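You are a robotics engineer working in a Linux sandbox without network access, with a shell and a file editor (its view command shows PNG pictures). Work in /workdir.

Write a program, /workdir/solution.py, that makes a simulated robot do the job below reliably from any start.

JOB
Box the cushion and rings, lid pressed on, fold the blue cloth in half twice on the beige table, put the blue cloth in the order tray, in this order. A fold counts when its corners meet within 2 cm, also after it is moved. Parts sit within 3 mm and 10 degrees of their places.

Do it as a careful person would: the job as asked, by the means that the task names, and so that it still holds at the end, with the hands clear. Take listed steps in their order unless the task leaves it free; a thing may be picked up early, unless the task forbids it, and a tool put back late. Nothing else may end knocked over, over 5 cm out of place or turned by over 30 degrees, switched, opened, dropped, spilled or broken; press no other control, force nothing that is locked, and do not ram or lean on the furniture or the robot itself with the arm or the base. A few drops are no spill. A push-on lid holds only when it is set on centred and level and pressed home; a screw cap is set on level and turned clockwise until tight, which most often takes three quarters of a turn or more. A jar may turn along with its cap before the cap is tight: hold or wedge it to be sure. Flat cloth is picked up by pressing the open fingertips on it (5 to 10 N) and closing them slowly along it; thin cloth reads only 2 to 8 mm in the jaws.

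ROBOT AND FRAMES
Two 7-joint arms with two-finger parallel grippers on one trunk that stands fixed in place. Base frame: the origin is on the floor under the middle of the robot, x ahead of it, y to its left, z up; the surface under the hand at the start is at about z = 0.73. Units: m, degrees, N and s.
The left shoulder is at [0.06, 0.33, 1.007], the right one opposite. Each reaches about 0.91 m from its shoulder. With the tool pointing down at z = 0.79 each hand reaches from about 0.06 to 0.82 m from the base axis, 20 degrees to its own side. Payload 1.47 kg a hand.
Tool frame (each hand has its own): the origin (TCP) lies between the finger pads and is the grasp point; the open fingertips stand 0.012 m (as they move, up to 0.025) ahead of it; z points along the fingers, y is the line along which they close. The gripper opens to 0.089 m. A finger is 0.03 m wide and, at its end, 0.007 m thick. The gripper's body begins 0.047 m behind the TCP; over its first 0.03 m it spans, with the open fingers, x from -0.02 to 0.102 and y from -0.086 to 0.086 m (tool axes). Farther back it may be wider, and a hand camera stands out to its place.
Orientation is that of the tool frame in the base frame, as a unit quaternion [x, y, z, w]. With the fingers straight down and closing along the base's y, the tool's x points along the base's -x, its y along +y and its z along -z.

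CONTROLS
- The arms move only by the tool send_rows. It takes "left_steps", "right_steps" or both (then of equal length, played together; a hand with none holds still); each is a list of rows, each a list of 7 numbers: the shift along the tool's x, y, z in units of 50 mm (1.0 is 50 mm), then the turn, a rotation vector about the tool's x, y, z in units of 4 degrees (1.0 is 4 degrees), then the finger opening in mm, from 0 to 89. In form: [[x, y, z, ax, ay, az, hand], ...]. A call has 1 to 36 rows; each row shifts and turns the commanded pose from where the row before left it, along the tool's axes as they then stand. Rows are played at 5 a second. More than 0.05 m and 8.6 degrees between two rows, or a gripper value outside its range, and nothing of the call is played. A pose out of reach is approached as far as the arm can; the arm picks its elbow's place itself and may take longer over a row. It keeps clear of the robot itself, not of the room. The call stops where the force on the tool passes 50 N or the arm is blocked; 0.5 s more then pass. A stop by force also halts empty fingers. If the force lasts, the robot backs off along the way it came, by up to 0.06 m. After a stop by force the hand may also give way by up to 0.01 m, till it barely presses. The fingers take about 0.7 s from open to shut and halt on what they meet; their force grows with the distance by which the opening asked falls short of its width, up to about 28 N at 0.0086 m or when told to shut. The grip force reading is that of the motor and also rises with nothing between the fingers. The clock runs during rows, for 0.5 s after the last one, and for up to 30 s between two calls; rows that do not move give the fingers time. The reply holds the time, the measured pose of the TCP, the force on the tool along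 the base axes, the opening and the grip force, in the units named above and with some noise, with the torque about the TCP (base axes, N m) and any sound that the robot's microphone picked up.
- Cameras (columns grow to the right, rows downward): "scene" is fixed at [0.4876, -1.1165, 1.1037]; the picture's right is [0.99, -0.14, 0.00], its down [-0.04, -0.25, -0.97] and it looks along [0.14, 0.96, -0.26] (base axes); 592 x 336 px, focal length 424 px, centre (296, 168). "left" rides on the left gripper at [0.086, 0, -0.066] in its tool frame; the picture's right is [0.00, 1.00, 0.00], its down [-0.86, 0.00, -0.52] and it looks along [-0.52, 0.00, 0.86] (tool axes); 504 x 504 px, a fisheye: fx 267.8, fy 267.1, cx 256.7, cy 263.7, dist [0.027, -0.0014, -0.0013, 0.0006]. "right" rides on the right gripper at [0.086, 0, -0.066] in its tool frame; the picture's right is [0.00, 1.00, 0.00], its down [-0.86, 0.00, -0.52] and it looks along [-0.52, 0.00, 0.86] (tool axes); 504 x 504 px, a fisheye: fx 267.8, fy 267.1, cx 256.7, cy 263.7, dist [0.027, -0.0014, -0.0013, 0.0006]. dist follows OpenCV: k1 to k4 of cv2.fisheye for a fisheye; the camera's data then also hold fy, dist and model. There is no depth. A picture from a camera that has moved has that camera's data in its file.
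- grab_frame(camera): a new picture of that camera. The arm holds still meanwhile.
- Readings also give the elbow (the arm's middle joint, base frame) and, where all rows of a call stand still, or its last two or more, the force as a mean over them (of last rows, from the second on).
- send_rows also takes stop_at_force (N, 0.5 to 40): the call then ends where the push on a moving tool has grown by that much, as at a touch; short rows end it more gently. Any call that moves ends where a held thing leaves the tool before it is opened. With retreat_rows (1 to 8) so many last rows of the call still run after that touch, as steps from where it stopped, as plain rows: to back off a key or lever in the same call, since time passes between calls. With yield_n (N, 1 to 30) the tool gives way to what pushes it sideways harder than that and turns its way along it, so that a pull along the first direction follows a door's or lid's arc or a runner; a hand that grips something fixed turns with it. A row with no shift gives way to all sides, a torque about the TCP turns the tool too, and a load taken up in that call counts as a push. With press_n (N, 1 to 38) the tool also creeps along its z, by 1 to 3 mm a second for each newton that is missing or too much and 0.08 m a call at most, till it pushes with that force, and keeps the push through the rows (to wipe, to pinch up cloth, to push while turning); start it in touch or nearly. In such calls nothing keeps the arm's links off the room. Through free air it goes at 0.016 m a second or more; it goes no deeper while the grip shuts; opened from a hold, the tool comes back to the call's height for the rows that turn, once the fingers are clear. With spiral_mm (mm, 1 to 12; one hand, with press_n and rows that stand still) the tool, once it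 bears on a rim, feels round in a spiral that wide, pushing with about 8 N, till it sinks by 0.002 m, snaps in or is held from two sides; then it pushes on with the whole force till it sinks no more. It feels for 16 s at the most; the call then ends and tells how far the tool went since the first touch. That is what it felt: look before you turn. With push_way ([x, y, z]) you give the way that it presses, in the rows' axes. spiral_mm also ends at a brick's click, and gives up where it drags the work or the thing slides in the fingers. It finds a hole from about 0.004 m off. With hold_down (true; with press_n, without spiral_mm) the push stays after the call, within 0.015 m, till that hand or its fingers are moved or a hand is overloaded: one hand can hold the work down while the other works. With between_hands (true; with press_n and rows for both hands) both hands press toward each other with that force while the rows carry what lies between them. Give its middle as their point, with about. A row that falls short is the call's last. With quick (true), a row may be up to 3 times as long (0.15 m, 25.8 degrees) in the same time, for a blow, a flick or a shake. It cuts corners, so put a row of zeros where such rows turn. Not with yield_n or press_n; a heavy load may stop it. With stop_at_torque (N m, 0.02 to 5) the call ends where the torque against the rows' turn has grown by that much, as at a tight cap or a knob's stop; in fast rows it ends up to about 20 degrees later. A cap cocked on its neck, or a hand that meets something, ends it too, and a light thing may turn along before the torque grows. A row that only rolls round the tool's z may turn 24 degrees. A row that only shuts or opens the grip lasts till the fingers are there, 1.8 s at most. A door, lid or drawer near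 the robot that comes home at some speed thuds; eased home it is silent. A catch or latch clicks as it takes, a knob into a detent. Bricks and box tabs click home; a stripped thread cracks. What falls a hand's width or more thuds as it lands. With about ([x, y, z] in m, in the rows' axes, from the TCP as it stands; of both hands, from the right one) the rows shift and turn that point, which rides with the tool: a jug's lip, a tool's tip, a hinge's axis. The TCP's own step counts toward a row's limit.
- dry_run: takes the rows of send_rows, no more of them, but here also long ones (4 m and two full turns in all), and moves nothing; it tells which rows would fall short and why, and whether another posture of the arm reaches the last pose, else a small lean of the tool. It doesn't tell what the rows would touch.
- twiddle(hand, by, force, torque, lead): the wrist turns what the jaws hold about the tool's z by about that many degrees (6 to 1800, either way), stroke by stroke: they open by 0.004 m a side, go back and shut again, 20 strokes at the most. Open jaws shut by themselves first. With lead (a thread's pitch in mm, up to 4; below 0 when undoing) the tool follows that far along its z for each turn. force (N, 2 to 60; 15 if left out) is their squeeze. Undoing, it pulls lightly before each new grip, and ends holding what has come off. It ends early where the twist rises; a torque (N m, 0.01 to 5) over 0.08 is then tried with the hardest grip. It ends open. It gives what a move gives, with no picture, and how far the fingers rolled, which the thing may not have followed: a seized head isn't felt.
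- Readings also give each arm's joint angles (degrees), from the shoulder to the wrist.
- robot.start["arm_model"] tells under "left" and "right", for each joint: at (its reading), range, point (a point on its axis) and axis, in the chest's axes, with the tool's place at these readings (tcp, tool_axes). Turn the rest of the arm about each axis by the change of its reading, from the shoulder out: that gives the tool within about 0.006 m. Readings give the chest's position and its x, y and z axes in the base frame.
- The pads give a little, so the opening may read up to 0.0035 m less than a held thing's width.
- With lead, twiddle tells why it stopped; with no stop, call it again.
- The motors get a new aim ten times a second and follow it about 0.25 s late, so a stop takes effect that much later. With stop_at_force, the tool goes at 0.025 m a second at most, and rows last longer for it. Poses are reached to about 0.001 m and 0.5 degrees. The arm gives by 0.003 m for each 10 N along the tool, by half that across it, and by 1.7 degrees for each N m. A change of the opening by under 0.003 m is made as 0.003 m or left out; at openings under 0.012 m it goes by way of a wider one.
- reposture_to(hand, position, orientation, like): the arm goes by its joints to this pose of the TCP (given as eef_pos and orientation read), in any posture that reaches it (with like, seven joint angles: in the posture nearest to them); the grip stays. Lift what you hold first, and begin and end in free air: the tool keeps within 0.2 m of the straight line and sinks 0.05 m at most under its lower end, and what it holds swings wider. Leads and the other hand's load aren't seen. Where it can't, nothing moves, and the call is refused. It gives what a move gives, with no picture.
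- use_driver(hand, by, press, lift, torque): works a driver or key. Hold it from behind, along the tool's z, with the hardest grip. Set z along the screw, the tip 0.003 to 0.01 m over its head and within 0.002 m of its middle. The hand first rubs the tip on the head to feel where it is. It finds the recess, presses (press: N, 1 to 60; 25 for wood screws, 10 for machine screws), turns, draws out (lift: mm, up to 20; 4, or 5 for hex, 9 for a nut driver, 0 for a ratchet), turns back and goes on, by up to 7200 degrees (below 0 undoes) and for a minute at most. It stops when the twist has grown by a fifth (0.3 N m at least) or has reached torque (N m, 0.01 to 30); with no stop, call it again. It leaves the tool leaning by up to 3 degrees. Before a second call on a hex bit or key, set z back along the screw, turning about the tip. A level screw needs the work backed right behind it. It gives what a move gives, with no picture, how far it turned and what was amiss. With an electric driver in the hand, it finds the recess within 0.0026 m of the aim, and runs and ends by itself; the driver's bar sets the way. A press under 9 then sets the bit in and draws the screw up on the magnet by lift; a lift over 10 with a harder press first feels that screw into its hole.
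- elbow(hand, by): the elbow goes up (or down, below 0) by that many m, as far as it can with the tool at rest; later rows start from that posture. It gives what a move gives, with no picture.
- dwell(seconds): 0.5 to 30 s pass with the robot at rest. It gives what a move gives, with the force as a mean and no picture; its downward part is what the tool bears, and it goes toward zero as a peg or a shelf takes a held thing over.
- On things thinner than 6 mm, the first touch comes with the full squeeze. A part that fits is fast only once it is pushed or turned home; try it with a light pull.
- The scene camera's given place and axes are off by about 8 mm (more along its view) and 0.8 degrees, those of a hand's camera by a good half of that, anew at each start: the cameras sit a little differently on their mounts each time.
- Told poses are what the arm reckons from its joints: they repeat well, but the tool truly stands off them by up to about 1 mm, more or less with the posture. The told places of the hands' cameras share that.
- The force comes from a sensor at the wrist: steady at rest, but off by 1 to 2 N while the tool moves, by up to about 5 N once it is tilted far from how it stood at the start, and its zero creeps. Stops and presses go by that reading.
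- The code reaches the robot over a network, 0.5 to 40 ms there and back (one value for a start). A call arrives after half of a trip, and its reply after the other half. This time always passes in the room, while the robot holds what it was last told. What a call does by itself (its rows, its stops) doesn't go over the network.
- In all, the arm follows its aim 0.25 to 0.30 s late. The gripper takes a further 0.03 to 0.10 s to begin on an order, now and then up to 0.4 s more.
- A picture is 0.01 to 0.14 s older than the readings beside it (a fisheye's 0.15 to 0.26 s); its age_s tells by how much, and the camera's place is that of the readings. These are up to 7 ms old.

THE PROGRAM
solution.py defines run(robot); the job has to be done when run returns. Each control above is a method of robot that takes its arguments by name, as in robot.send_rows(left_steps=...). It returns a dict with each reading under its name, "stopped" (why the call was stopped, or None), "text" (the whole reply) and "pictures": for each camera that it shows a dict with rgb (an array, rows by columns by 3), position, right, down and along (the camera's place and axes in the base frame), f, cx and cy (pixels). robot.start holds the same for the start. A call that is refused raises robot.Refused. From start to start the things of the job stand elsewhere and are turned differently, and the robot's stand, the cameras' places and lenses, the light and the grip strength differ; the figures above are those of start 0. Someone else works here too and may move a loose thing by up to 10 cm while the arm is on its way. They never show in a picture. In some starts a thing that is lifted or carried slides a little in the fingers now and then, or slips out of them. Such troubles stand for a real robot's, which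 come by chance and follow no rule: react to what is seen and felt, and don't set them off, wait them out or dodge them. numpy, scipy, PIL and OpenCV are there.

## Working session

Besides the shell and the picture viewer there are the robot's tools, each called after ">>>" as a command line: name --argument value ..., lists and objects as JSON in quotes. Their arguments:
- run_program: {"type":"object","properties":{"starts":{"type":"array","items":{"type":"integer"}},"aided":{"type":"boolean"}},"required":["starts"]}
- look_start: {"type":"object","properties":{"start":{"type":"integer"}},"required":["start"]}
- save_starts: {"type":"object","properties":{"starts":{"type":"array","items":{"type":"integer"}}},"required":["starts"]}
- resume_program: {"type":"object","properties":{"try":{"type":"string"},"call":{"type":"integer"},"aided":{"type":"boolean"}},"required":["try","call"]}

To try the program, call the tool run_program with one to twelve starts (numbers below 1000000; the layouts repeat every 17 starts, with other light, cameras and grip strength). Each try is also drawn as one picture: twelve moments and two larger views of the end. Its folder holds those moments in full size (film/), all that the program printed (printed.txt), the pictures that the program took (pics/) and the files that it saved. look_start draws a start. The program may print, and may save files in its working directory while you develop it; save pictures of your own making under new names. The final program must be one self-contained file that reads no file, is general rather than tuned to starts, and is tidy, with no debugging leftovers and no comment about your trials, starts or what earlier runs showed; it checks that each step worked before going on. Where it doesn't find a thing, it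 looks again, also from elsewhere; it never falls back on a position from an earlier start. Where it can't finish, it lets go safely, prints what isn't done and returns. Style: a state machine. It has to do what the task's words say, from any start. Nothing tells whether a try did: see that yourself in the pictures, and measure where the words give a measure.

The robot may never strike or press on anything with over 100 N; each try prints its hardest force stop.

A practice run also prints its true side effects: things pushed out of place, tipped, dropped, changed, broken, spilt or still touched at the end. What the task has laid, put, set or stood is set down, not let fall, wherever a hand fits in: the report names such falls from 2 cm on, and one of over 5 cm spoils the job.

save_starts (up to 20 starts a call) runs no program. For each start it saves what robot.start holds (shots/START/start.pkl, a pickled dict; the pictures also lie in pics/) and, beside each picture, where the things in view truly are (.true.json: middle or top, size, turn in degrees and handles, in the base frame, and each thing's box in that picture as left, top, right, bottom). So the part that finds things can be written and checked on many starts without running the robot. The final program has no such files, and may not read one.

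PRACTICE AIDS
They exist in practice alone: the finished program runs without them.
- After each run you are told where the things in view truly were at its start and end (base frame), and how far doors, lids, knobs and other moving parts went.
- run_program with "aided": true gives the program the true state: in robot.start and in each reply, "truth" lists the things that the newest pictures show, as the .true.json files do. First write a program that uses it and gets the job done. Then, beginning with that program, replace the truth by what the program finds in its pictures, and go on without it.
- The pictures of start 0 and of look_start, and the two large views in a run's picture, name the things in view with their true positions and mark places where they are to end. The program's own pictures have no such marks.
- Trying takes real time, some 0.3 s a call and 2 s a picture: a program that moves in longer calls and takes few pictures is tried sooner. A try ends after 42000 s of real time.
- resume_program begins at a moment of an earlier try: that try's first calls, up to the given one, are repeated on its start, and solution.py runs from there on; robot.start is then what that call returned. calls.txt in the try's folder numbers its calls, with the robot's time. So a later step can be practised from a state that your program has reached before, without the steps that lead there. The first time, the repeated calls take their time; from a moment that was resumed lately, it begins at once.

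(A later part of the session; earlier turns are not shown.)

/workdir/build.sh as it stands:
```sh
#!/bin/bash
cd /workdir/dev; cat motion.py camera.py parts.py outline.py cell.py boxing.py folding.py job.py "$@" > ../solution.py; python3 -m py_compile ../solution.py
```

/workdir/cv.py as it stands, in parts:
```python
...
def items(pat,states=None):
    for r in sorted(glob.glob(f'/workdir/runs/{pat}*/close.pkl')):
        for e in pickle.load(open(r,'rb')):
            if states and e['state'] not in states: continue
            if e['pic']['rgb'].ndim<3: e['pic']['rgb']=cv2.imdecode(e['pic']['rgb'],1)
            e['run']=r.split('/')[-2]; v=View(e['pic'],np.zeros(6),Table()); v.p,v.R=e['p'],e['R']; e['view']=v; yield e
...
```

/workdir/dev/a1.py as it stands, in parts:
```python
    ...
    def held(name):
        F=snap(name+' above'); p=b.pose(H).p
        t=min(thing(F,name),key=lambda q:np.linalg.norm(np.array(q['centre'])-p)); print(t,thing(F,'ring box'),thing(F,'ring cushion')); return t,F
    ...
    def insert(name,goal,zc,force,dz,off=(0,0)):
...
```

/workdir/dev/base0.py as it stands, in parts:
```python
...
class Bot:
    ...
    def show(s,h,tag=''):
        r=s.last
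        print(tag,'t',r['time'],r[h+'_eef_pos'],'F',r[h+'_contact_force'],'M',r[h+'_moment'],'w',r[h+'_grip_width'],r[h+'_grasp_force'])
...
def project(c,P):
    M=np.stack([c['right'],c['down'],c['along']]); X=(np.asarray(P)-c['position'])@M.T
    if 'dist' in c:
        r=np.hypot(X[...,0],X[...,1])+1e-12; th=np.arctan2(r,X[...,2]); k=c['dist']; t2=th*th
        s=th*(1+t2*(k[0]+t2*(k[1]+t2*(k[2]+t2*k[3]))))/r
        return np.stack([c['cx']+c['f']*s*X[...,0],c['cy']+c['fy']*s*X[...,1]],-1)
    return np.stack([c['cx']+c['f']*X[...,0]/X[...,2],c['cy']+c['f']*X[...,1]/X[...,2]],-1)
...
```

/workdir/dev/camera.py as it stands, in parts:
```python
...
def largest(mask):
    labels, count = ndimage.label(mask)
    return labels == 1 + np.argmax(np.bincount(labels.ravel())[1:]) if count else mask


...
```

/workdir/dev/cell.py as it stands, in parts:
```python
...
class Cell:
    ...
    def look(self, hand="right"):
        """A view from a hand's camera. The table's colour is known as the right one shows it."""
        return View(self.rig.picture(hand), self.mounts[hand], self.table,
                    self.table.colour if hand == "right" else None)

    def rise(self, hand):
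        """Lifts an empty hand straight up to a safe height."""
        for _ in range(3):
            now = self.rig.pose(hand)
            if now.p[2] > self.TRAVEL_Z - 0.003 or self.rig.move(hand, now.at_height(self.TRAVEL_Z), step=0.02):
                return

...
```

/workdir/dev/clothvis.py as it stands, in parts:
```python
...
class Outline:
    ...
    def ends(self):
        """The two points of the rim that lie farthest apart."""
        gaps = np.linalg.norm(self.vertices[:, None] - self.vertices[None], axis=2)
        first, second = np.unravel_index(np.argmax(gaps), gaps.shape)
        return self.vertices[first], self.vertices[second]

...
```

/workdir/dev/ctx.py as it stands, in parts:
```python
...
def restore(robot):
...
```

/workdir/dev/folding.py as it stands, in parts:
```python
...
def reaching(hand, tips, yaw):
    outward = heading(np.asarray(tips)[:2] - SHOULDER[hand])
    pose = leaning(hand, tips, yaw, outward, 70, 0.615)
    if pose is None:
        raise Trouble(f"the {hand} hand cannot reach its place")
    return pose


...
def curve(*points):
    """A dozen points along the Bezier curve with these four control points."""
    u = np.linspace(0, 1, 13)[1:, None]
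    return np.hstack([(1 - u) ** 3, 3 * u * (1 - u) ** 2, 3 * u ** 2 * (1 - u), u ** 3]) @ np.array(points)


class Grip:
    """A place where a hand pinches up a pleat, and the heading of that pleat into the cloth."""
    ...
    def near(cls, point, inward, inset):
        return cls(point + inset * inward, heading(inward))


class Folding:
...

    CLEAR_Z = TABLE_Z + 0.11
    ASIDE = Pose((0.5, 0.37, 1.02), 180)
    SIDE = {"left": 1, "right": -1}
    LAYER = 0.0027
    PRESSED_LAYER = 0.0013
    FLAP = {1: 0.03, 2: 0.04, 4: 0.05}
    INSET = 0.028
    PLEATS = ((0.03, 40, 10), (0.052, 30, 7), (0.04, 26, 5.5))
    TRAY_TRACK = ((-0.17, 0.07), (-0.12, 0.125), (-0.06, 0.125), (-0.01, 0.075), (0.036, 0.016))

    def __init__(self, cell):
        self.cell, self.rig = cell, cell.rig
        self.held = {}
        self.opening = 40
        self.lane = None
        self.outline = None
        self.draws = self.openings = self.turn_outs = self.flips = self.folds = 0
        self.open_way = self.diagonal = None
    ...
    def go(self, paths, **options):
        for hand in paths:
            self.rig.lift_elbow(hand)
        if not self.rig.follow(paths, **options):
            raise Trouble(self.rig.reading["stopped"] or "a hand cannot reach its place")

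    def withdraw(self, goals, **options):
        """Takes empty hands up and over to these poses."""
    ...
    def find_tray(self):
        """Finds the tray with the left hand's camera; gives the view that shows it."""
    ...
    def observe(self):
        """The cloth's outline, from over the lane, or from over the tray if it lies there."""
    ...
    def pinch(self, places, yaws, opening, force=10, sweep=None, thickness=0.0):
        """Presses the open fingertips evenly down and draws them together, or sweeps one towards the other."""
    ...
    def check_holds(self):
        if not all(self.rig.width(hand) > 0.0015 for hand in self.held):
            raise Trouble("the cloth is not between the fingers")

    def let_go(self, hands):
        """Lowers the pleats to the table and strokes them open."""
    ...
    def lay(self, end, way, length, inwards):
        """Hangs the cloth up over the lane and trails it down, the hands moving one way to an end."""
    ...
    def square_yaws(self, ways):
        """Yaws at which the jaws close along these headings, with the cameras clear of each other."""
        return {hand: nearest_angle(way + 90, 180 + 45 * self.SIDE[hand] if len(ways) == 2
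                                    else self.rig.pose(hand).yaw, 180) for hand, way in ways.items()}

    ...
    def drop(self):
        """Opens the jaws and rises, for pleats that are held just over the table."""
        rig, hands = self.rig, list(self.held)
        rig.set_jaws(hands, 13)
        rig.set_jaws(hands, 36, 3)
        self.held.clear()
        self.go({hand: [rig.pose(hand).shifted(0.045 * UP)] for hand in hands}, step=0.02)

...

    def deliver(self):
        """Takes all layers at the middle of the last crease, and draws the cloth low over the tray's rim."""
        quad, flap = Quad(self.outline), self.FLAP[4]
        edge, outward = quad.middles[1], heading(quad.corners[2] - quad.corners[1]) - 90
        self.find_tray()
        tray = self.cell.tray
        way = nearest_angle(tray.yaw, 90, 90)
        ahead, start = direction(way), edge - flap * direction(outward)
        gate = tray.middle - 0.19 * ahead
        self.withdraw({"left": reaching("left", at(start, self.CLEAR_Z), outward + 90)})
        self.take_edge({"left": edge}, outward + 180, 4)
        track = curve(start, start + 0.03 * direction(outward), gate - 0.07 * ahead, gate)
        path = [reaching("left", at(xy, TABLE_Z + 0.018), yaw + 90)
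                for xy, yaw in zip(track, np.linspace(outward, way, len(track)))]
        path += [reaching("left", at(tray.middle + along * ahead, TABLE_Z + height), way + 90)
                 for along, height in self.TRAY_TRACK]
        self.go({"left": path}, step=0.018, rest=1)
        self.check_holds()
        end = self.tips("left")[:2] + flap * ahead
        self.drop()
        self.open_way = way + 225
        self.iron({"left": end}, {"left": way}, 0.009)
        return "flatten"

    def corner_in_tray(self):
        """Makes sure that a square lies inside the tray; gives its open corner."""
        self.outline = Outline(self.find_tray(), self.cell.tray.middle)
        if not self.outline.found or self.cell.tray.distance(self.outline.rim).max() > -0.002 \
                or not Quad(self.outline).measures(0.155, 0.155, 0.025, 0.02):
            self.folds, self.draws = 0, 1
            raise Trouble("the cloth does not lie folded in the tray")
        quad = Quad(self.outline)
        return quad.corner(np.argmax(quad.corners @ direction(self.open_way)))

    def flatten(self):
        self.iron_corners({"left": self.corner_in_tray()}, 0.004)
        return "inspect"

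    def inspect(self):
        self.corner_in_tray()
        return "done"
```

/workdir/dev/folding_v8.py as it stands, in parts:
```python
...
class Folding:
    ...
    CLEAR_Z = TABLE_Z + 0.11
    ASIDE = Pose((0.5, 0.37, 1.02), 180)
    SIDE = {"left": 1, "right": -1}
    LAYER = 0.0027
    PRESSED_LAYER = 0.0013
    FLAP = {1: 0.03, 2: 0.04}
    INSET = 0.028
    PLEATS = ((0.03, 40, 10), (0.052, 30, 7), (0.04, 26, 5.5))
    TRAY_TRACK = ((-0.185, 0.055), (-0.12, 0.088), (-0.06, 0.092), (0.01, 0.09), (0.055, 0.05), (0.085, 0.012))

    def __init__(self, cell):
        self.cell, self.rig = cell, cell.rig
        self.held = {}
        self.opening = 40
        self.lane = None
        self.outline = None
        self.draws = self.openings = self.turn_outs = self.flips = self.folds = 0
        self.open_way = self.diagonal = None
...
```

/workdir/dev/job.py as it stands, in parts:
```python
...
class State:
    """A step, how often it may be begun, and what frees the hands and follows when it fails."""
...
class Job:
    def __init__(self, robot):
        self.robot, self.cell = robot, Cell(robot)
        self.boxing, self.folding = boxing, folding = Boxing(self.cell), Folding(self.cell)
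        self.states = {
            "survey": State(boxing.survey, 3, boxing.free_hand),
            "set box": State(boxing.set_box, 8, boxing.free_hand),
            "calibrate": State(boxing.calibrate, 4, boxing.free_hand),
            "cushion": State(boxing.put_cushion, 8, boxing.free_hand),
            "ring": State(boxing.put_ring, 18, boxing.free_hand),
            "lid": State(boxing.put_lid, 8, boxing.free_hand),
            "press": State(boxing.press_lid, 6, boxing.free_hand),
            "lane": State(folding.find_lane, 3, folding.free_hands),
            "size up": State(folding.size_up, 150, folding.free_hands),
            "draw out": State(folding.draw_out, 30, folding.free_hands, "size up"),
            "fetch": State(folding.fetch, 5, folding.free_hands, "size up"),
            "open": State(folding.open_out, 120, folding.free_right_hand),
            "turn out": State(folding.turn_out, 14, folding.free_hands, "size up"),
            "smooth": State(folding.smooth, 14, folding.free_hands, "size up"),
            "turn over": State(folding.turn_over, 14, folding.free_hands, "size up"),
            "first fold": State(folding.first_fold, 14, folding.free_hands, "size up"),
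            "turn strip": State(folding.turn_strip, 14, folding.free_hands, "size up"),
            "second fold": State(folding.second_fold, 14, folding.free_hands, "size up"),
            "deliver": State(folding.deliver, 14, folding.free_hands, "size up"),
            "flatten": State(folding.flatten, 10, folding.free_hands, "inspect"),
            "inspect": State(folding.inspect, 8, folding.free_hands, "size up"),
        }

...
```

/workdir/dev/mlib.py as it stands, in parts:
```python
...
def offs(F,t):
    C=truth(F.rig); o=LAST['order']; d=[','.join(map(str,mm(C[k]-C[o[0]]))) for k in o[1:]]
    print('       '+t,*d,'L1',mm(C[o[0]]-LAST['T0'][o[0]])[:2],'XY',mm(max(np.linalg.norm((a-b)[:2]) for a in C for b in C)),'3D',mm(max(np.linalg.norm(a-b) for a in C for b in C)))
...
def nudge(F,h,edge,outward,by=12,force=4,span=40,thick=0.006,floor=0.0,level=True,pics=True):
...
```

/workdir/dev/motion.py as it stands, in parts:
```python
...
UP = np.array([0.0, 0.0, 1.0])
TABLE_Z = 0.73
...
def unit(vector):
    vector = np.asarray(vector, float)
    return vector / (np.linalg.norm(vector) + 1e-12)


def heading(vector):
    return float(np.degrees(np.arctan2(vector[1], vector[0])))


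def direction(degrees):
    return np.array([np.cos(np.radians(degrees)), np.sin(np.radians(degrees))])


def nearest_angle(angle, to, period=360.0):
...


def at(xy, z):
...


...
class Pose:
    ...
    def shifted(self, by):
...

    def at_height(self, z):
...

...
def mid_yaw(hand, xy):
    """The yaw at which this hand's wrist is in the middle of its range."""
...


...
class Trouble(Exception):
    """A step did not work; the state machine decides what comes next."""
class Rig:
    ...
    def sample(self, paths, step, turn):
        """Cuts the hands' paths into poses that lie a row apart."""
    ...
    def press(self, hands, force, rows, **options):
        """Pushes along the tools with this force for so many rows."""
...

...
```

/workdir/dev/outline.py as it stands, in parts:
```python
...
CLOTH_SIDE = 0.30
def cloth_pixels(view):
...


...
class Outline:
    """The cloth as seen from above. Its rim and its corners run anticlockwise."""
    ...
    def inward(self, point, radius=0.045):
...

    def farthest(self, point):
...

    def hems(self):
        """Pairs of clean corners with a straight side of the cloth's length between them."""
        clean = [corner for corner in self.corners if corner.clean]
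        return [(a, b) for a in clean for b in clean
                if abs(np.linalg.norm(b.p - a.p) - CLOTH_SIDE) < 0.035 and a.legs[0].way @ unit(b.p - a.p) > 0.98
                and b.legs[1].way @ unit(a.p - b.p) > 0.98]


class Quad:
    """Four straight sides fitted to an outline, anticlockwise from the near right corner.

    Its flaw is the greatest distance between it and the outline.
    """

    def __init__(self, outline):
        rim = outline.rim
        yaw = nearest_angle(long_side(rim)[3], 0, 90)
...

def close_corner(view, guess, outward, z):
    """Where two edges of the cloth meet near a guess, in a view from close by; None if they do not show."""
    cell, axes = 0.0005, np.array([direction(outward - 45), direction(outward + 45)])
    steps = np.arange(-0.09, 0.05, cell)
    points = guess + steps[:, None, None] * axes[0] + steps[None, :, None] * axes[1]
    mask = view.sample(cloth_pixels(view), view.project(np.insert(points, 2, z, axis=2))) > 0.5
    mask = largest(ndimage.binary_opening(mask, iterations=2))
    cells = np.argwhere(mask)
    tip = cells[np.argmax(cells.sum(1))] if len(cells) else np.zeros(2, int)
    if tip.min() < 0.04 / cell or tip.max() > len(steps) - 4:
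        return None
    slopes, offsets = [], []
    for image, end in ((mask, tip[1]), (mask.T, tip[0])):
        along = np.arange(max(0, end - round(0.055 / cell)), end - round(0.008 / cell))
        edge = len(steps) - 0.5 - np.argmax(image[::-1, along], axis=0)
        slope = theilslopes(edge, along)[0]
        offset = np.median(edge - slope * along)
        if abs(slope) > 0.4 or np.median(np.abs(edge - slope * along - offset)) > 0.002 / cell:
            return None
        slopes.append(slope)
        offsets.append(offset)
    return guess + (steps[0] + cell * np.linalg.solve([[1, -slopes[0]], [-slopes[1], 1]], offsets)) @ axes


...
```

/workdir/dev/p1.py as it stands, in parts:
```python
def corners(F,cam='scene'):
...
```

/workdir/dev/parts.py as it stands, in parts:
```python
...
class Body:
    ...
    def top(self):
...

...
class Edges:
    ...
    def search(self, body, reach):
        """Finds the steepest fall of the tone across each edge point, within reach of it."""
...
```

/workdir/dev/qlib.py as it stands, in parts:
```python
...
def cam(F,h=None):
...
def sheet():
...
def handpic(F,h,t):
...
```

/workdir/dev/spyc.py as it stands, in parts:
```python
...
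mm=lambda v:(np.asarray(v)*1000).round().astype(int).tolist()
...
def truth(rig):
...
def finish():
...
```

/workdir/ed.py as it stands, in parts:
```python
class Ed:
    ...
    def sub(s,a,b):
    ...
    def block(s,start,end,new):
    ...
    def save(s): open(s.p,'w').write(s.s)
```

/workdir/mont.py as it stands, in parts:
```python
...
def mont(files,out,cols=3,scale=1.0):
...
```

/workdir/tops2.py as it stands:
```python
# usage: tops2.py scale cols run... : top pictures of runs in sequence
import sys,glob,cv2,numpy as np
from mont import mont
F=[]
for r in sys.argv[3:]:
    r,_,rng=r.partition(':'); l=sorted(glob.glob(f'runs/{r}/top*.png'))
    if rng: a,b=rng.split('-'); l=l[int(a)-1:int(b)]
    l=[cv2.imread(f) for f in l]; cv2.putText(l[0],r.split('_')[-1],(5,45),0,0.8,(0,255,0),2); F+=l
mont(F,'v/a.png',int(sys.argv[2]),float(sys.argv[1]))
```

View /workdir/v/a.png

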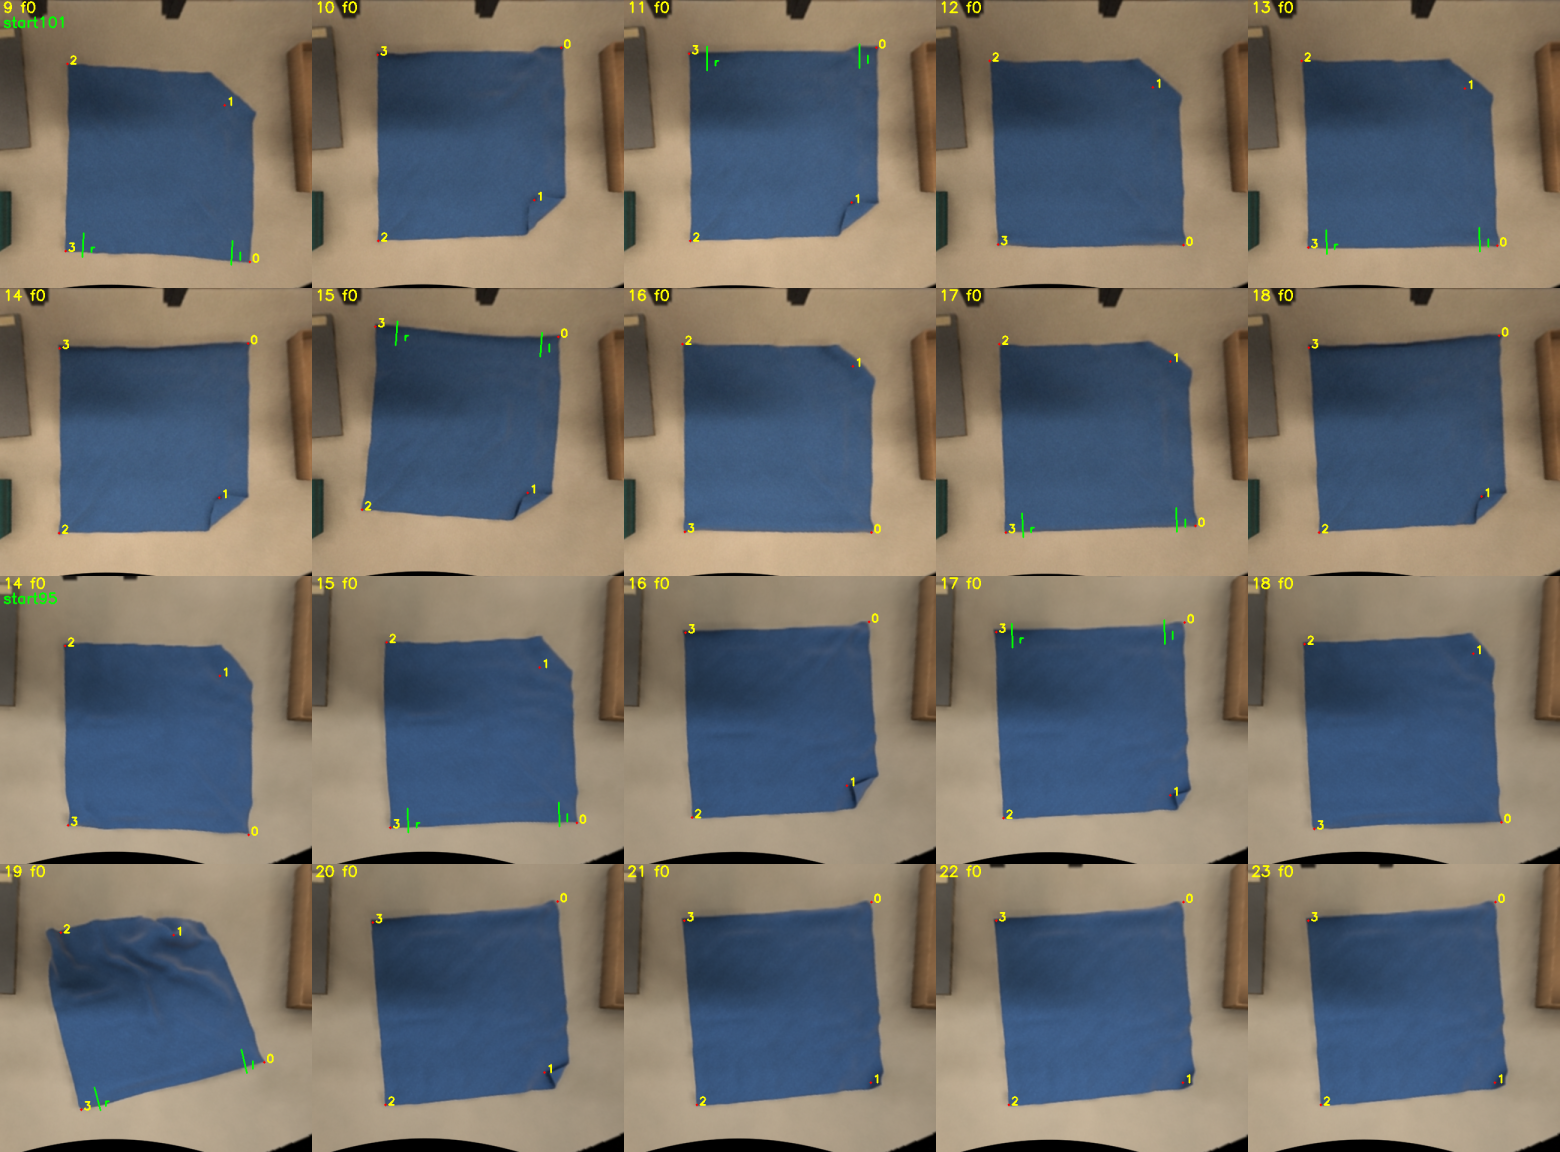

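```bash
cd /workdir && cat f1e.py | head -40; python3 f1e.py 121 | cut -c1-220
```

```text
import pickle,glob,sys,numpy as np
mm=lambda v:','.join(map(str,(np.atleast_1d(v)*1000).round().astype(int)))
rows=[]
for f in sorted(sum((glob.glob(f'runs/{n}_*/rec.pkl') for n in sys.argv[1:]),[])):
    R=[r for r in pickle.load(open(f,'rb')) if r['state']=='first_fold']; CL=[c for c in pickle.load(open(f.replace('rec','close'),'rb')) if c['state']=='first_fold']
    idx=[i for i,r in enumerate(R) if r['tag']=='before']+[len(R)]
    for a,b in zip(idx,idx[1:]):
        S=R[a:b]; T={}
        for r in S: T.setdefault(r['tag'],[]).append(r)
        if len(T.get('ironed',[]))<2: continue
        C0=S[0]['C']; land=T['landed'][0]; sides=np.linalg.norm(C0-np.roll(C0,1,0),axis=1)
        for (i,j),h in zip(S[0]['pairs'],('right','left')):
            st=[c for c in CL if c['t']<=S[0]['t'] and c['hand']==h][-1]; E=T['ironed'][-1]['C']
            rows.append((st['r'][0]-C0[i,0],f"{f[5:8]}_{f.split('start')[1][:3].strip('/')}{h[0]} S{mm(sides.max())} L{mm(st['r'][0]-C0[i,0])} far {mm(C0[j,0]-st['r'][0])}z{mm(C0[j,2]-.731)} nz{mm(C0[i,2]-.731)} land {mm(land['tips'][h][0]-land['C'][i,0])} slid {mm(land['C'][i,0]-C0[i,0])} => {mm(E[j]-E[i])}"))
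rows.sort(); n=(len(rows)+1)//2
for k in range(n): print(rows[k][1].ljust(66),rows[k+n][1] if k+n<len(rows) else '')
121_100l S310 L-55 far 365z0 nz13 land 22 slid 10 => 2,6,2         121_104l S310 L303 far -1z2 nz7 land 26 slid 0 => -7,8,14
121_99l S311 L-25 far 332z0 nz8 land 27 slid -4 => -2,-1,6         121_99r S309 L303 far 0z0 nz0 land 25 slid 0 => -27,9,5
121_104l S296 L-21 far 316z2 nz7 land 20 slid 6 => -53,-12,-7      121_94l S309 L303 far 5z2 nz9 land 25 slid 2 => -14,-2,10
121_96l S317 L-17 far 325z6 nz0 land 29 slid 8 => 5,3,3            121_100r S314 L305 far 1z3 nz2 land 22 slid -1 => -9,9,-1
121_104l S302 L6 far 294z5 nz0 land 23 slid 5 => -36,13,14         121_100l S314 L306 far 5z0 nz2 land 31 slid 2 => 1,4,10
121_97r S311 L289 far -1z0 nz22 land 13 slid 4 => -39,-2,14        121_100r S310 L306 far -2z5 nz0 land 38 slid -65 => -1,8,1
121_97l S311 L289 far 8z22 nz7 land 31 slid -36 => -3,11,0         121_96l S311 L308 far 1z20 nz6 land 24 slid -23 => -20,-3,-1
121_99l S309 L293 far 15z3 nz5 land 29 slid 0 => 1,13,9            121_94r S309 L308 far 0z0 nz0 land 28 slid 3 => -5,10,18
121_104r S296 L296 far -17z24 nz15 land 15 slid -23 => -20,10,-6   121_96r S317 L308 far -3z14 nz0 land 28 slid 7 => -2,4,4
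121_104r S302 L296 far 3z13 nz18 land 20 slid -38 => -27,17,10     121_96r S311 L309 far 0z2 nz13 land 28 slid 7 => -24,-1,-3
121_103r S307 L300 far -1z5 nz0 land 25 slid -11 => -20,4,1        121_99r S311 L309 far -4z12 nz5 land 28 slid -25 => 1,5,2
121_102r S313 L300 far 6z7 nz0 land 32 slid 2 => -12,11,0          121_95r S309 L309 far -2z9 nz8 land 24 slid 3 => -9,4,10
121_103l S307 L301 far -1z1 nz0 land 25 slid -8 => -18,2,15        121_104r S310 L310 far -2z0 nz1 land 23 slid -28 => -15,12,10
121_98r S308 L302 far 1z11 nz2 land 26 slid -1 => -3,-4,1          121_102l S313 L310 far 1z5 nz0 land 25 slid 4 => -2,4,3
121_98l S308 L302 far -2z0 nz8 land 26 slid -3 => 0,3,8            121_95l S309 L320 far -15z0 nz16 land 31 slid 4 => 2,7,1
```

```bash
cd /workdir && sed -n '/^first fold/,/^turn strip/p' runs/121_start102/log.txt | cut -c1-200 | head -40; grep -n "def \|^Folding\.\|^for " dev/spyc.py
```

```text
first fold
left mount [-3.6  1.6  0.5] [0.01 0.   0.03]
 514.7 sight right -4,1
 514.7 sight right -6,1
 525.3 pinch l 2.0mm 28N r 2.4mm 28N
 530.2 sight left -1,0
 530.2 sight right -4,-2
 532.4 sight left 0,-3 -18,5
 532.4 sight right 0,0 -20,1
 537.5   first_ dropped  1,5,18 -3,2,6 slid 1,-3 2,-2
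 551.3   first_ ironed   -8,10,4 -3,3,4 slid -8,-8 1,1
 568.7   first_ ironed   -12,11,0 -2,4,3 slid -13,-10 0,1
size up
 574.9 observe top9 cover 0.54 true [308, 16, 314, 5] quad [146, 319, 158, 320] flaw 7
   elbow y up to 0.435
turn strip
3:def cloth_of(r):
5:def truth(rig):
8:def tpx(q): return (int((q[1]-TOP['c'][1])*1000+260),int((q[0]-TOP['c'][0])*1000+240))
9:def tsave(): cv2.imwrite(f"top{TOP['n']:02d}.png",TOP['im'])
10:def _obs(s,rig,o,*a):
26:def rec(rig,tag,show=True):
45:def _state(n):
47:    def g(self):
54:for _n in ('size_up','draw_out','open_out','turn_out','smooth','turn_over','first_fold','turn_strip','second_fold','deliver','flatten'):
57:def snd(self,rows,**o):
61:def pinch(self,places,yaws,*a,**k):
68:Folding.pinch=pinch
70:def iron(self,*a,**k):
72:Folding.iron=iron
74:def sl(self,start,yaw,turn,goal):
75:    def rel(a):
81:Folding.slide=sl
83:def lo(self,*a,**k):
85:Folding.lift_off=lo
87:def dr(self,*a):
89:Folding.drop=dr
91:def lg(self,*a,**k):
93:Folding.let_go=lg
95:def close_corner(view,guess,outward,z):
103:def cal(self,*a):
107:Folding.calibrate=cal
108:def _lane(s,rig,r,*a):
115:def insp(self):
120:Folding.inspect=insp
121:def pack(pic,ext):
123:def finish():
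```

```bash
cd /workdir && grep -E "pinch|trouble" runs/121_start105/log.txt | cut -c1-50 | paste - - | head -20; python3 tops2.py 0.43 7 121_start105:1-35
```

```text
 230.5 pinch l 2.2mm 28N l@[342, 238] lean 1 cant 	 261.5 pinch r 3.0mm 28N r@[572, 54] lean 1 cant 1
 303.4 pinch r 2.2mm 28N r@[432, 14] lean 0 cant -	 344.6 pinch r 2.2mm 28N r@[532, -13] lean 0 cant 
 402.6 pinch l 0.0mm 22N l@[435, 46] lean 0 cant 0	  trouble: the cloth is not between the fingers
 435.2 pinch l 0.0mm 22N l@[447, 39] lean 0 cant -	  trouble: the cloth is not between the fingers
 472.5 pinch l 4.4mm 3N l@[462, 35] lean 0 cant -0	 524.2 pinch l 3.0mm 28N l@[456, 135] lean 0 cant 
 568.1 pinch l 2.2mm 28N l@[497, 136] lean 0 cant 	 611.6 pinch l 3.0mm 28N l@[555, 145] lean 0 cant 
 645.4 pinch r 2.2mm 28N r@[520, 15] lean 1 cant -	 686.4 pinch r 1.9mm 27N r@[522, 109] lean 0 cant 
 736.0 pinch l 1.9mm 28N l@[439, 10] lean 0 cant -	 767.0 pinch r 2.2mm 28N r@[541, 83] lean 1 cant -
 805.1 pinch r 1.9mm 28N r@[505, 103] lean 0 cant 	 858.7 pinch l 2.2mm 4N l@[425, 15] lean 0 cant -0
 888.0 pinch r 1.5mm 28N r@[529, 12] lean 0 cant -	  trouble: the cloth is not between the fingers
 916.6 pinch r 2.2mm 28N r@[591, 74] lean 0 cant 0	 956.9 pinch r 1.9mm 28N r@[502, 93] lean 0 cant -
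1007.4 pinch l 3.0mm 3N l@[431, 11] lean 0 cant -0	1055.0 pinch l 4.1mm 5N l@[498, 50] lean 0 cant 0
  trouble: time cap	
```

View /workdir/v/a.png

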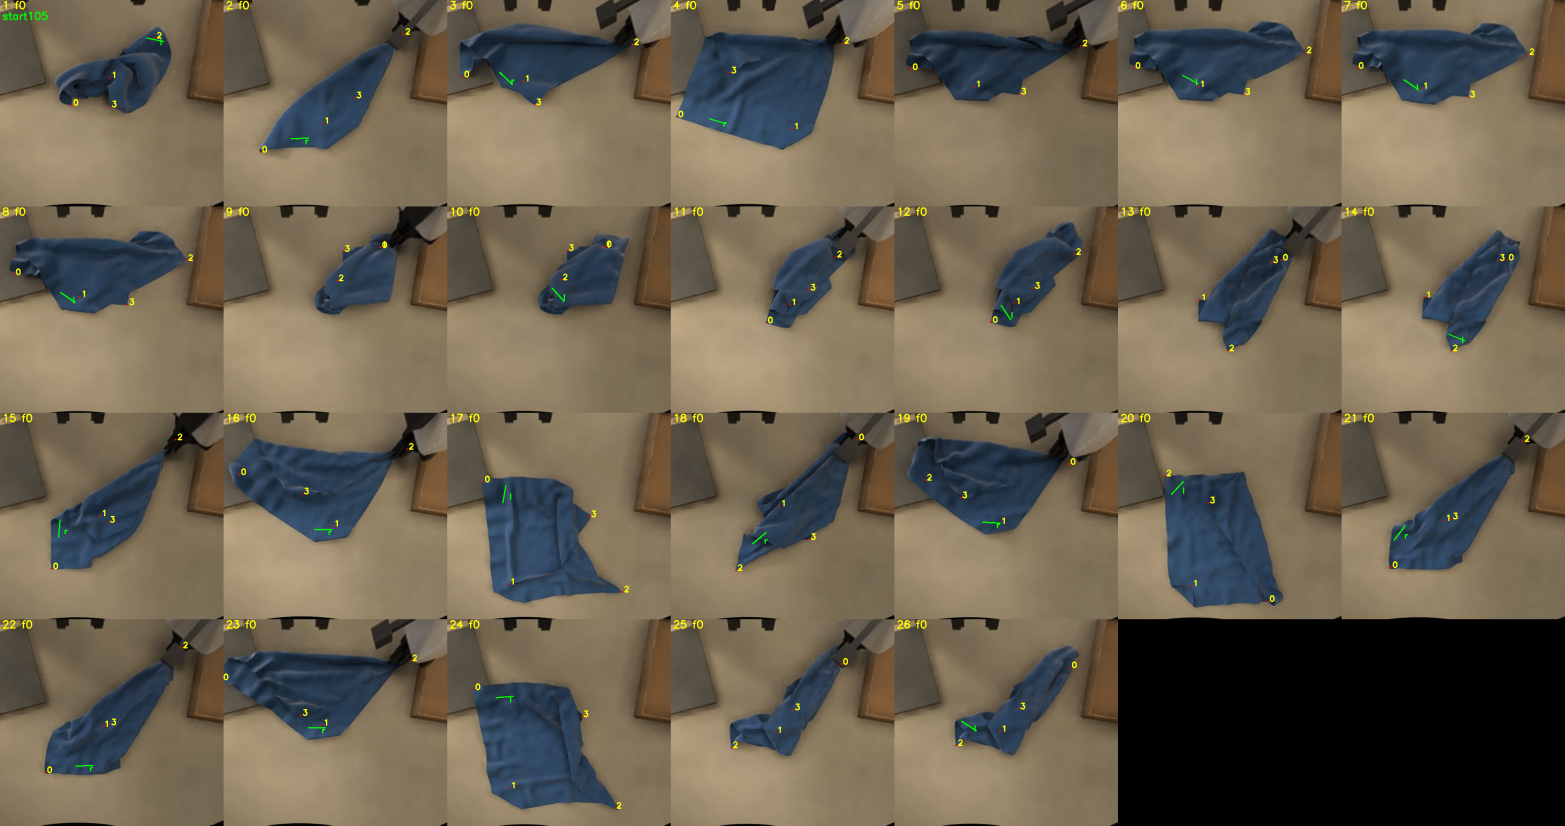

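```bash
cd /workdir && cat > hs.py <<'EOF'
# usage: hs.py regex(next state) mincover scale cols RUN... : top pictures at size up that led to a state
import sys,re,glob,cv2
from mont import mont
F=[]
for run in sys.argv[5:]:
  for f in sorted(glob.glob(f'runs/{run}*/log.txt')):
    L=open(f).read().split('\n'); cur=None; last=None
    for l in L:
        if m:=re.search(r'top(\d+) cover ([\d.]+)',l): last=(cur,int(m.group(1)),float(m.group(2)))
        elif re.fullmatch('[a-z][a-z ]+',l):
            if last and last[0]=='size up' and re.fullmatch(sys.argv[1],l) and last[2]>float(sys.argv[2]):
                im=cv2.imread(f.replace('log.txt',f'top{last[1]:02d}.png'))
                cv2.putText(im,f.split('start')[1].split('/')[0]+f' {l} {last[2]}',(5,60),0,1.1,(0,255,0),2); F.append(im)
            cur=l; last=None
print(len(F)); mont(F[:48],'v/a.png',int(sys.argv[4]),float(sys.argv[3]))
EOF
python3 hs.py "draw out|turn out" 0.6 0.38 8 121 105
```

```text
23
```

View /workdir/v/a.png

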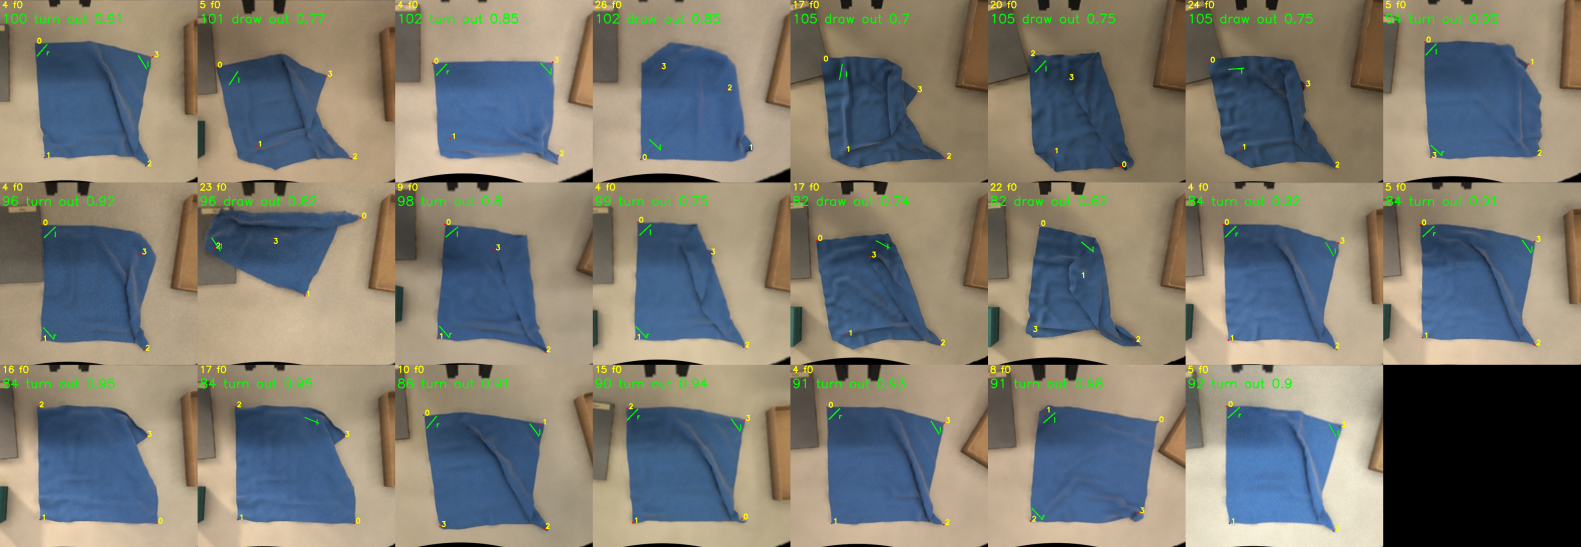

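```bash
cd /workdir && cp dev/folding.py dev/folding_v10.py && cat ed.py && python3 - <<'EOF'
from ed import Ed
e=Ed('outline.py')
e.sub('''def close_corner(view, guess, outward, z):
    """Where two edges of the cloth meet near a guess, in a view from close by; None if they do not show."""
    cell, axes = 0.0005, np.array([direction(outward - 45), direction(outward + 45)])
    steps = np.arange(-0.09, 0.05, cell)
    points = guess + steps[:, None, None] * axes[0] + steps[None, :, None] * axes[1]
    mask = view.sample(cloth_pixels(view), view.project(np.insert(points, 2, z, axis=2))) > 0.5
    mask = largest(ndimage.binary_opening(mask, iterations=2))
    cells = np.argwhere(mask)
''','''def corner_patch(view, guess, outward, z):
    """The cloth's mask round a corner, the two axes along which it is laid out, and its steps along them."""
    axes, steps = np.array([direction(outward - 45), direction(outward + 45)]), np.arange(-0.09, 0.05, 0.0005)
    points = guess + steps[:, None, None] * axes[0] + steps[None, :, None] * axes[1]
    mask = view.sample(cloth_pixels(view), view.project(np.insert(points, 2, z, axis=2))) > 0.5
    return largest(ndimage.binary_opening(mask, iterations=2)), axes, steps


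def outer_corner(view, guess, outward, z):
    """The corner of the right angle that just encloses the corners of all layers; None if they do not show."""
    mask, axes, steps = corner_patch(view, guess, outward, z)
    points = steps[np.argwhere(mask)]
    points = points[points.min(1) > -0.035]
    return guess + points.max(0) @ axes if len(points) else None


def close_corner(view, guess, outward, z):
    """Where two edges of the cloth meet near a guess, in a view from close by; None if they do not show."""
    mask, axes, steps = corner_patch(view, guess, outward, z)
    cell, cells = steps[1] - steps[0], np.argwhere(mask)
''')
e.save()
EOF
cat > oc.py <<'EOF'
import sys
from cv import *
exec(open('dev/parts.py').read()); exec(open('dev/outline.py').read())
for st in sys.argv[2:]:
    out=[]
    for e in items(sys.argv[1],[st]):
        o=e['out'] if 'out' in e else e['outward']; A=np.array([direction(o-45),direction(o+45)])
        c=outer_corner(e['view'],e['guess'],o,e['z']+0.004*('tray' in st)); C=np.array(e['C'])[:,:2]; C=C[np.linalg.norm(C-e['guess'],axis=1)<0.12]
        if c is None or not len(C): out.append('none'); continue
        P=(C-c)@A.T; out.append('%d,%d(%d,%d)'%(*np.round(-P.max(0)*1000),*np.round(np.ptp(P,axis=0)*1000)))
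    print(st,*out)
EOF
python3 oc.py 121 strip0 square0 tray0
```

```text
class Ed:
    def __init__(s,p): s.p='/workdir/dev/'+p; s.s=open(s.p).read()
    def sub(s,a,b):
        assert s.s.count(a)==1,(s.s.count(a),a); s.s=s.s.replace(a,b)
    def block(s,start,end,new):
        assert s.s.count(start)==1,(s.s.count(start),start)
        i=s.s.index(start); j=s.s.index(end,i) if end else len(s.s); s.s=s.s[:i]+new+s.s[j:]
    def save(s): open(s.p,'w').write(s.s)
strip0 0,0(3,1) 0,0(8,11) -1,0(6,2) 1,0(2,9) -1,-1(5,2) 0,0(7,8) 2,-1(4,3) -2,2(11,6) 2,8(0,17) -1,1(21,0) -8,3(7,7) none -12,-4(13,52) 0,1(21,9) -1,7(1,14) 0,6(3,9) -1,1(7,2) 0,2(8,3) 1,0(1,20) -1,2(22,1) 0,2(2,0) 1,1(4,3) 1,-1(12,2) -1,-1(26,12) 0,0(1,2) 0,0(1,5)
square0 -1,0(4,5) -1,0(6,7) 0,-2(11,16) 2,0(8,30) 2,2(8,21) 0,0(27,23) 1,-1(12,12) 0,0(7,36) -1,4(13,11) 0,-2(12,17) 2,-1(9,4)
tray0 0,1(13,25) 1,-24(74,29) 2,-1(22,12) 0,-1(69,42) 3,3(28,11) 1,-1(33,25) 1,0(37,7) 2,3(55,36) -1,1(66,32) 0,1(12,17) 3,0(27,28)
```

```bash
cd /workdir && python3 - <<'EOF'
from ed import Ed
e=Ed('outline.py')
e.block('    def hems(self):','class Quad','''    def hems(self):
        """Straight sides, each as a point and its inward direction for both ends.

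        They run between two clean corners or, where there are none such, from one to a blunt corner.
        """
        clean = [corner for corner in self.corners if corner.clean]
        whole = [((a.p, a.inward), (b.p, b.inward)) for a in clean for b in clean
                 if abs(np.linalg.norm(b.p - a.p) - CLOTH_SIDE) < 0.035 and a.legs[0].way @ unit(b.p - a.p) > 0.98
                 and b.legs[1].way @ unit(a.p - b.p) > 0.98]
        return whole or [((a.p, a.inward), (a.p + leg.length * leg.way, unit(other.way - leg.way)))
                         for a in clean for leg, other in (a.legs, a.legs[::-1]) if 0.22 < leg.length < 0.32]


''')
e.save()
e=Ed('folding.py')
e.sub('''    PLEATS = ((0.03, 40, 10), (0.052, 30, 7), (0.04, 26, 5.5))
    TRAY_TRACK = ((-0.17, 0.07), (-0.12, 0.125), (-0.06, 0.125), (-0.01, 0.075), (0.036, 0.016))
''','''    TRAY_TRACK = ((-0.185, 0.055), (-0.12, 0.088), (-0.06, 0.092), (0.01, 0.09), (0.055, 0.05), (0.085, 0.012))
''')
e.block('    def deliver(self):',None,'''    def deliver(self):
        """Squeezes the corner where the creases meet, and draws the cloth low over a corner of the tray."""
        corner, outward = Quad(self.outline).corner(2)
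        self.find_tray()
        tray = self.cell.tray
        ahead = direction(nearest_angle(tray.yaw + 45, 110, 90))
        place, gate = corner - 0.027 * direction(outward), tray.middle - 0.22 * ahead
        self.pinch({"left": place}, {"left": outward}, 89, 4)
        track = [at(xy, TABLE_Z + 0.015)
                 for xy in curve(place, place + 0.07 * direction(outward), gate - 0.07 * ahead, gate)]
        track += [at(tray.middle + along * ahead, TABLE_Z + height) for along, height in self.TRAY_TRACK]
        path, tail = [], place - 0.1 * direction(outward)
        for tips in track:
            tail = tips[:2] + 0.1 * unit(tail - tips[:2])
            path.append(reaching("left", tips, heading(tips[:2] - tail)))
        self.go({"left": path}, step=0.018, rest=1)
        self.check_holds()
        self.drop()
        self.open_way = heading(-ahead)
        return "inspect"

    def inspect(self):
        self.outline = Outline(self.find_tray(), self.cell.tray.middle)
        return "done"

    def overlook(self, corners, z):
        """Takes each hand's camera right over a corner of the folded cloth, and finds the outermost layers' corner."""
        yaws = {hand: nearest_angle(outward + 180, mid_yaw(hand, xy)) for hand, (xy, outward) in corners.items()}
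        self.withdraw({hand: reaching(hand, at(xy - 0.066 * direction(outward), TABLE_Z + 0.08), yaws[hand])
                       for hand, (xy, outward) in corners.items()}, jaw=20, rest=2)
        found = {hand: outer_corner(self.cell.look(hand), *corners[hand], z) for hand in corners}
        if any(xy is None for xy in found.values()):
            raise Trouble("a corner of the cloth does not show clearly")
        return found

    def feel(self, lines, z):
        """Presses the shut fingertips down just outside lines, each a point and an outward heading; gives their heights."""
        yaws = self.square_yaws({hand: way for hand, (_, way) in lines.items()})
        down = {hand: reaching(hand, at(xy + 0.007 * direction(way), z + 0.006), yaws[hand])
                for hand, (xy, way) in lines.items()}
        self.go({hand: [self.rig.pose(hand).at_height(pose.p[2] + 0.022), pose.shifted(0.022 * UP), pose]
                 for hand, pose in down.items()}, jaw=0, step=0.022)
        self.rig.press(lines, 5, 8)
        return {hand: self.tips(hand)[2] for hand in lines}

    def peel(self, tip, inward, layers, gap=0.0025):
        """Takes a corner of all layers but the lowest: the sweeping finger passes over that one."""
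        grip = Grip.near(tip, inward, 0.012)
        yaw = nearest_angle(grip.inward - 90, 230)
        self.pinch({"left": grip.xy}, {"left": yaw}, 50, 10, grip.inward, layers * self.PRESSED_LAYER - gap)
        self.held["left"] = -90
''')
e.save()
e=Ed('job.py')
e.sub('''            "flatten": State(folding.flatten, 10, folding.free_hands, "inspect"),
''','')
e.save()
e=Ed('spyc.py'); e.sub(",'flatten'",""); e.save()
EOF
sed -n '/^def mid_yaw/,/^class/p;/def unwind/,/def set_jaws/p' dev/motion.py; sed -n '/def rise/,/^$/p' dev/cell.py; grep -n "TRAVEL_Z =\|PARK =" dev/cell.py
cat > dev/q32.py <<'EOF'
def stairs(F,h,k,z,ts=(12,16,20,26)):
    xy,out=k; xy=F.overlook({h:k},z)[h]; cam(F); C=truth(F.rig)
    ref=F.feel({h:(xy-0.1*direction(out),out)},z)[h]
    for d in (-45,0,45):
        w=out+d
        print('   stairs',d,'ref',round((ref-TABLE_Z)*1000,1),[round((F.feel({h:(xy-t/1000*direction(w)-(0.018*direction(out-d) if d else 0),w)},z)[h]-ref)*1000,1) for t in ts],'true',mm((xy-C[:,:2])@direction(w)),'after',mm((xy-truth(F.rig)[:,:2])@direction(w)),F.rig.reading['time'])
    return xy
def run(robot):
    job=restore(robot); F=job.folding; rig=F.rig; h='left'
    try:
        F.outline=F.observe(); LAST['order']=[3,2,1,0]; LAST['T0']=truth(rig); top(F,0.13); offs(F,'start')
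        F.deliver(); offs(F,'delivered'); F.inspect(); top(F,0.13); Q=Quad(F.outline); k=Q.corner(np.argmax(Q.corners@direction(F.open_way)))
        xy=stairs(F,h,k,TABLE_Z+0.009); offs(F,'felt'); out=k[1]
        for d in (45,-45):
            nudge(F,h,xy-0.025*direction(out-d),out+d,by=16,force=3,span=46,floor=0.004,pics=False); offs(F,'nudged')
        stairs(F,h,k,TABLE_Z+0.009,(12,16)); offs(F,'felt')
        F.cell.rise(h); F.peel(xy,-direction(out),4); handpic(F,h,'peeled'); offs(F,'peeled')
        F.lay(F.lane + (0.01, 0.13), 140, 0.385, {"left": -40}); F.outline=F.observe(); top(F,0.25); offs(F,'laid')
        tail=F.outline.farthest(F.tips(h)[:2]); F.let_go([h]); F.withdraw({'right':Cell.PARK['right']})
        F.peel(tail,F.outline.inward(tail),2); handpic(F,h,'peeled'); offs(F,'peeled')
        F.lay(F.lane + (0.01, 0.13), 140, 0.385, {"left": -40}); F.outline=F.observe(); top(F,0.25); offs(F,'laid')
    except Trouble as e: print('TROUBLE',e)
    finally: sheet(); finish()
EOF
./var.sh "dict()" qlib.py mlib.py q32.py
```

```text
def mid_yaw(hand, xy):
    """The yaw at which this hand's wrist is in the middle of its range."""
    return 180.0 + heading(np.asarray(xy)[:2] - SHOULDER[hand])


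def in_reach(hand, pose, farthest=0.635):
    """Whether the wrist would be neither too near the shoulder nor too far from it."""
    along = pose.R[:, 2]
    wrist = pose.p - 0.247 * along - at(SHOULDER[hand], SHOULDER_Z)
    wrist -= 0.076 * unit(wrist - (wrist @ along) * along)
    return 0.108 < np.linalg.norm(wrist) < farthest


# --------------------------------------------------------------------------
# Motion
# --------------------------------------------------------------------------

class Trouble(Exception):
    def unwind(self, hand):
        """Untwists an upper arm that has crept round, since its elbow would swing out sideways."""
        if abs(self.reading[hand + "_joint angles"][2]) < 40:
            return
        self.move(hand, self.pose(hand).at_height(max(self.pose(hand).p[2], TABLE_Z + 0.15)), step=0.02)
        joints, now = self.reading[hand + "_joint angles"], self.pose(hand)
        aim = heading(now.p[:2] - SHOULDER[hand]) * (1 if hand == "right" else -1)
        roll = (now.yaw - mid_yaw(hand, now.p)) * (1 if hand == "left" else -1)
        try:
            self.reading = self.robot.reposture_to(
                hand=hand, position=now.p.tolist(), orientation=Rotation.from_matrix(now.R).as_quat().tolist(),
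                like=[aim, 0.0, 0.0, joints[3], 0.0, joints[5], float(np.clip(roll, -170, 170))])
        except self.robot.Refused:
            pass

    def lift_elbow(self, hand):
        """Brings the elbow back over the line from shoulder to hand if it has swung aside."""
        elbow = np.array(self.reading[hand + "_elbow"])[:2] - SHOULDER[hand]
        if abs(elbow @ direction(heading(self.pose(hand).p[:2] - SHOULDER[hand]) + 90)) > 0.08:
            self.reading = self.robot.elbow(hand=hand, by=0.3)

    def set_jaws(self, hands, opening, rows=1, **options):
    def rise(self, hand):
        """Lifts an empty hand straight up to a safe height."""
        for _ in range(3):
            now = self.rig.pose(hand)
            if now.p[2] > self.TRAVEL_Z - 0.003 or self.rig.move(hand, now.at_height(self.TRAVEL_Z), step=0.02):
                return

8:    TRAVEL_Z = TABLE_Z + 0.105
9:    PARK = {"left": Pose((0.40, 0.34, 1.03), 180), "right": Pose((0.42, -0.33, 1.03), 180)}
```

>>> resume_program --try "105_start92" --call 373 --aided true

```text
start 92: the program ran to its end; ended at 765 s after 113 calls; force stops 0; side effects: order tray was pushed out of place; picture: runs/123_start92/film.png
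truly, at the start (base frame, m): ring box middle [0.479, -0.032, 0.738], turned 5.0 degrees; ring cushion middle [0.529, -0.284, 0.747], turned -161.0 degrees; copper ring middle [0.385, -0.2, 0.75], turned -110.0 degrees; copper ring middle [0.526, -0.119, 0.741], turned -130.0 degrees; copper ring middle [0.311, -0.214, 0.75], turned 80.0 degrees; ring box lid middle [0.51, -0.215, 0.751], turned 177.0 degrees; blue cloth middle [0.482, 0.215, 0.746], its own corners [[0.531, 0.117, 0.731], [0.491, 0.215, 0.731], [0.406, 0.355, 0.731], [0.553, 0.213, 0.731]], 26% lying open; beige table top [0.646, 0.152, 0.73], turned 90.0 degrees; order tray top [0.44, 0.492, 0.734], turned -105.0 degrees; grey work board middle [0.38, -0.213, 0.737], turned -84.0 degrees; order tray middle [0.44, 0.492, 0.744], turned -105.0 degrees
truly, at the end (base frame, m): ring box middle [0.692, -0.252, 0.738], turned -2.0 degrees; ring box lid middle [0.692, -0.252, 0.762], turned 178.0 degrees; blue cloth middle [0.433, 0.531, 0.739], its own corners [[0.462, 0.435, 0.746], [0.463, 0.432, 0.745], [0.483, 0.433, 0.74], [0.487, 0.433, 0.735]], 27% lying open; beige table top [0.646, 0.152, 0.73], turned 90.0 degrees; order tray top [0.424, 0.543, 0.734], turned -104.0 degrees; order tray middle [0.424, 0.543, 0.744], turned -104.0 degrees; grey work board middle [0.38, -0.213, 0.737], turned -84.0 degrees
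```

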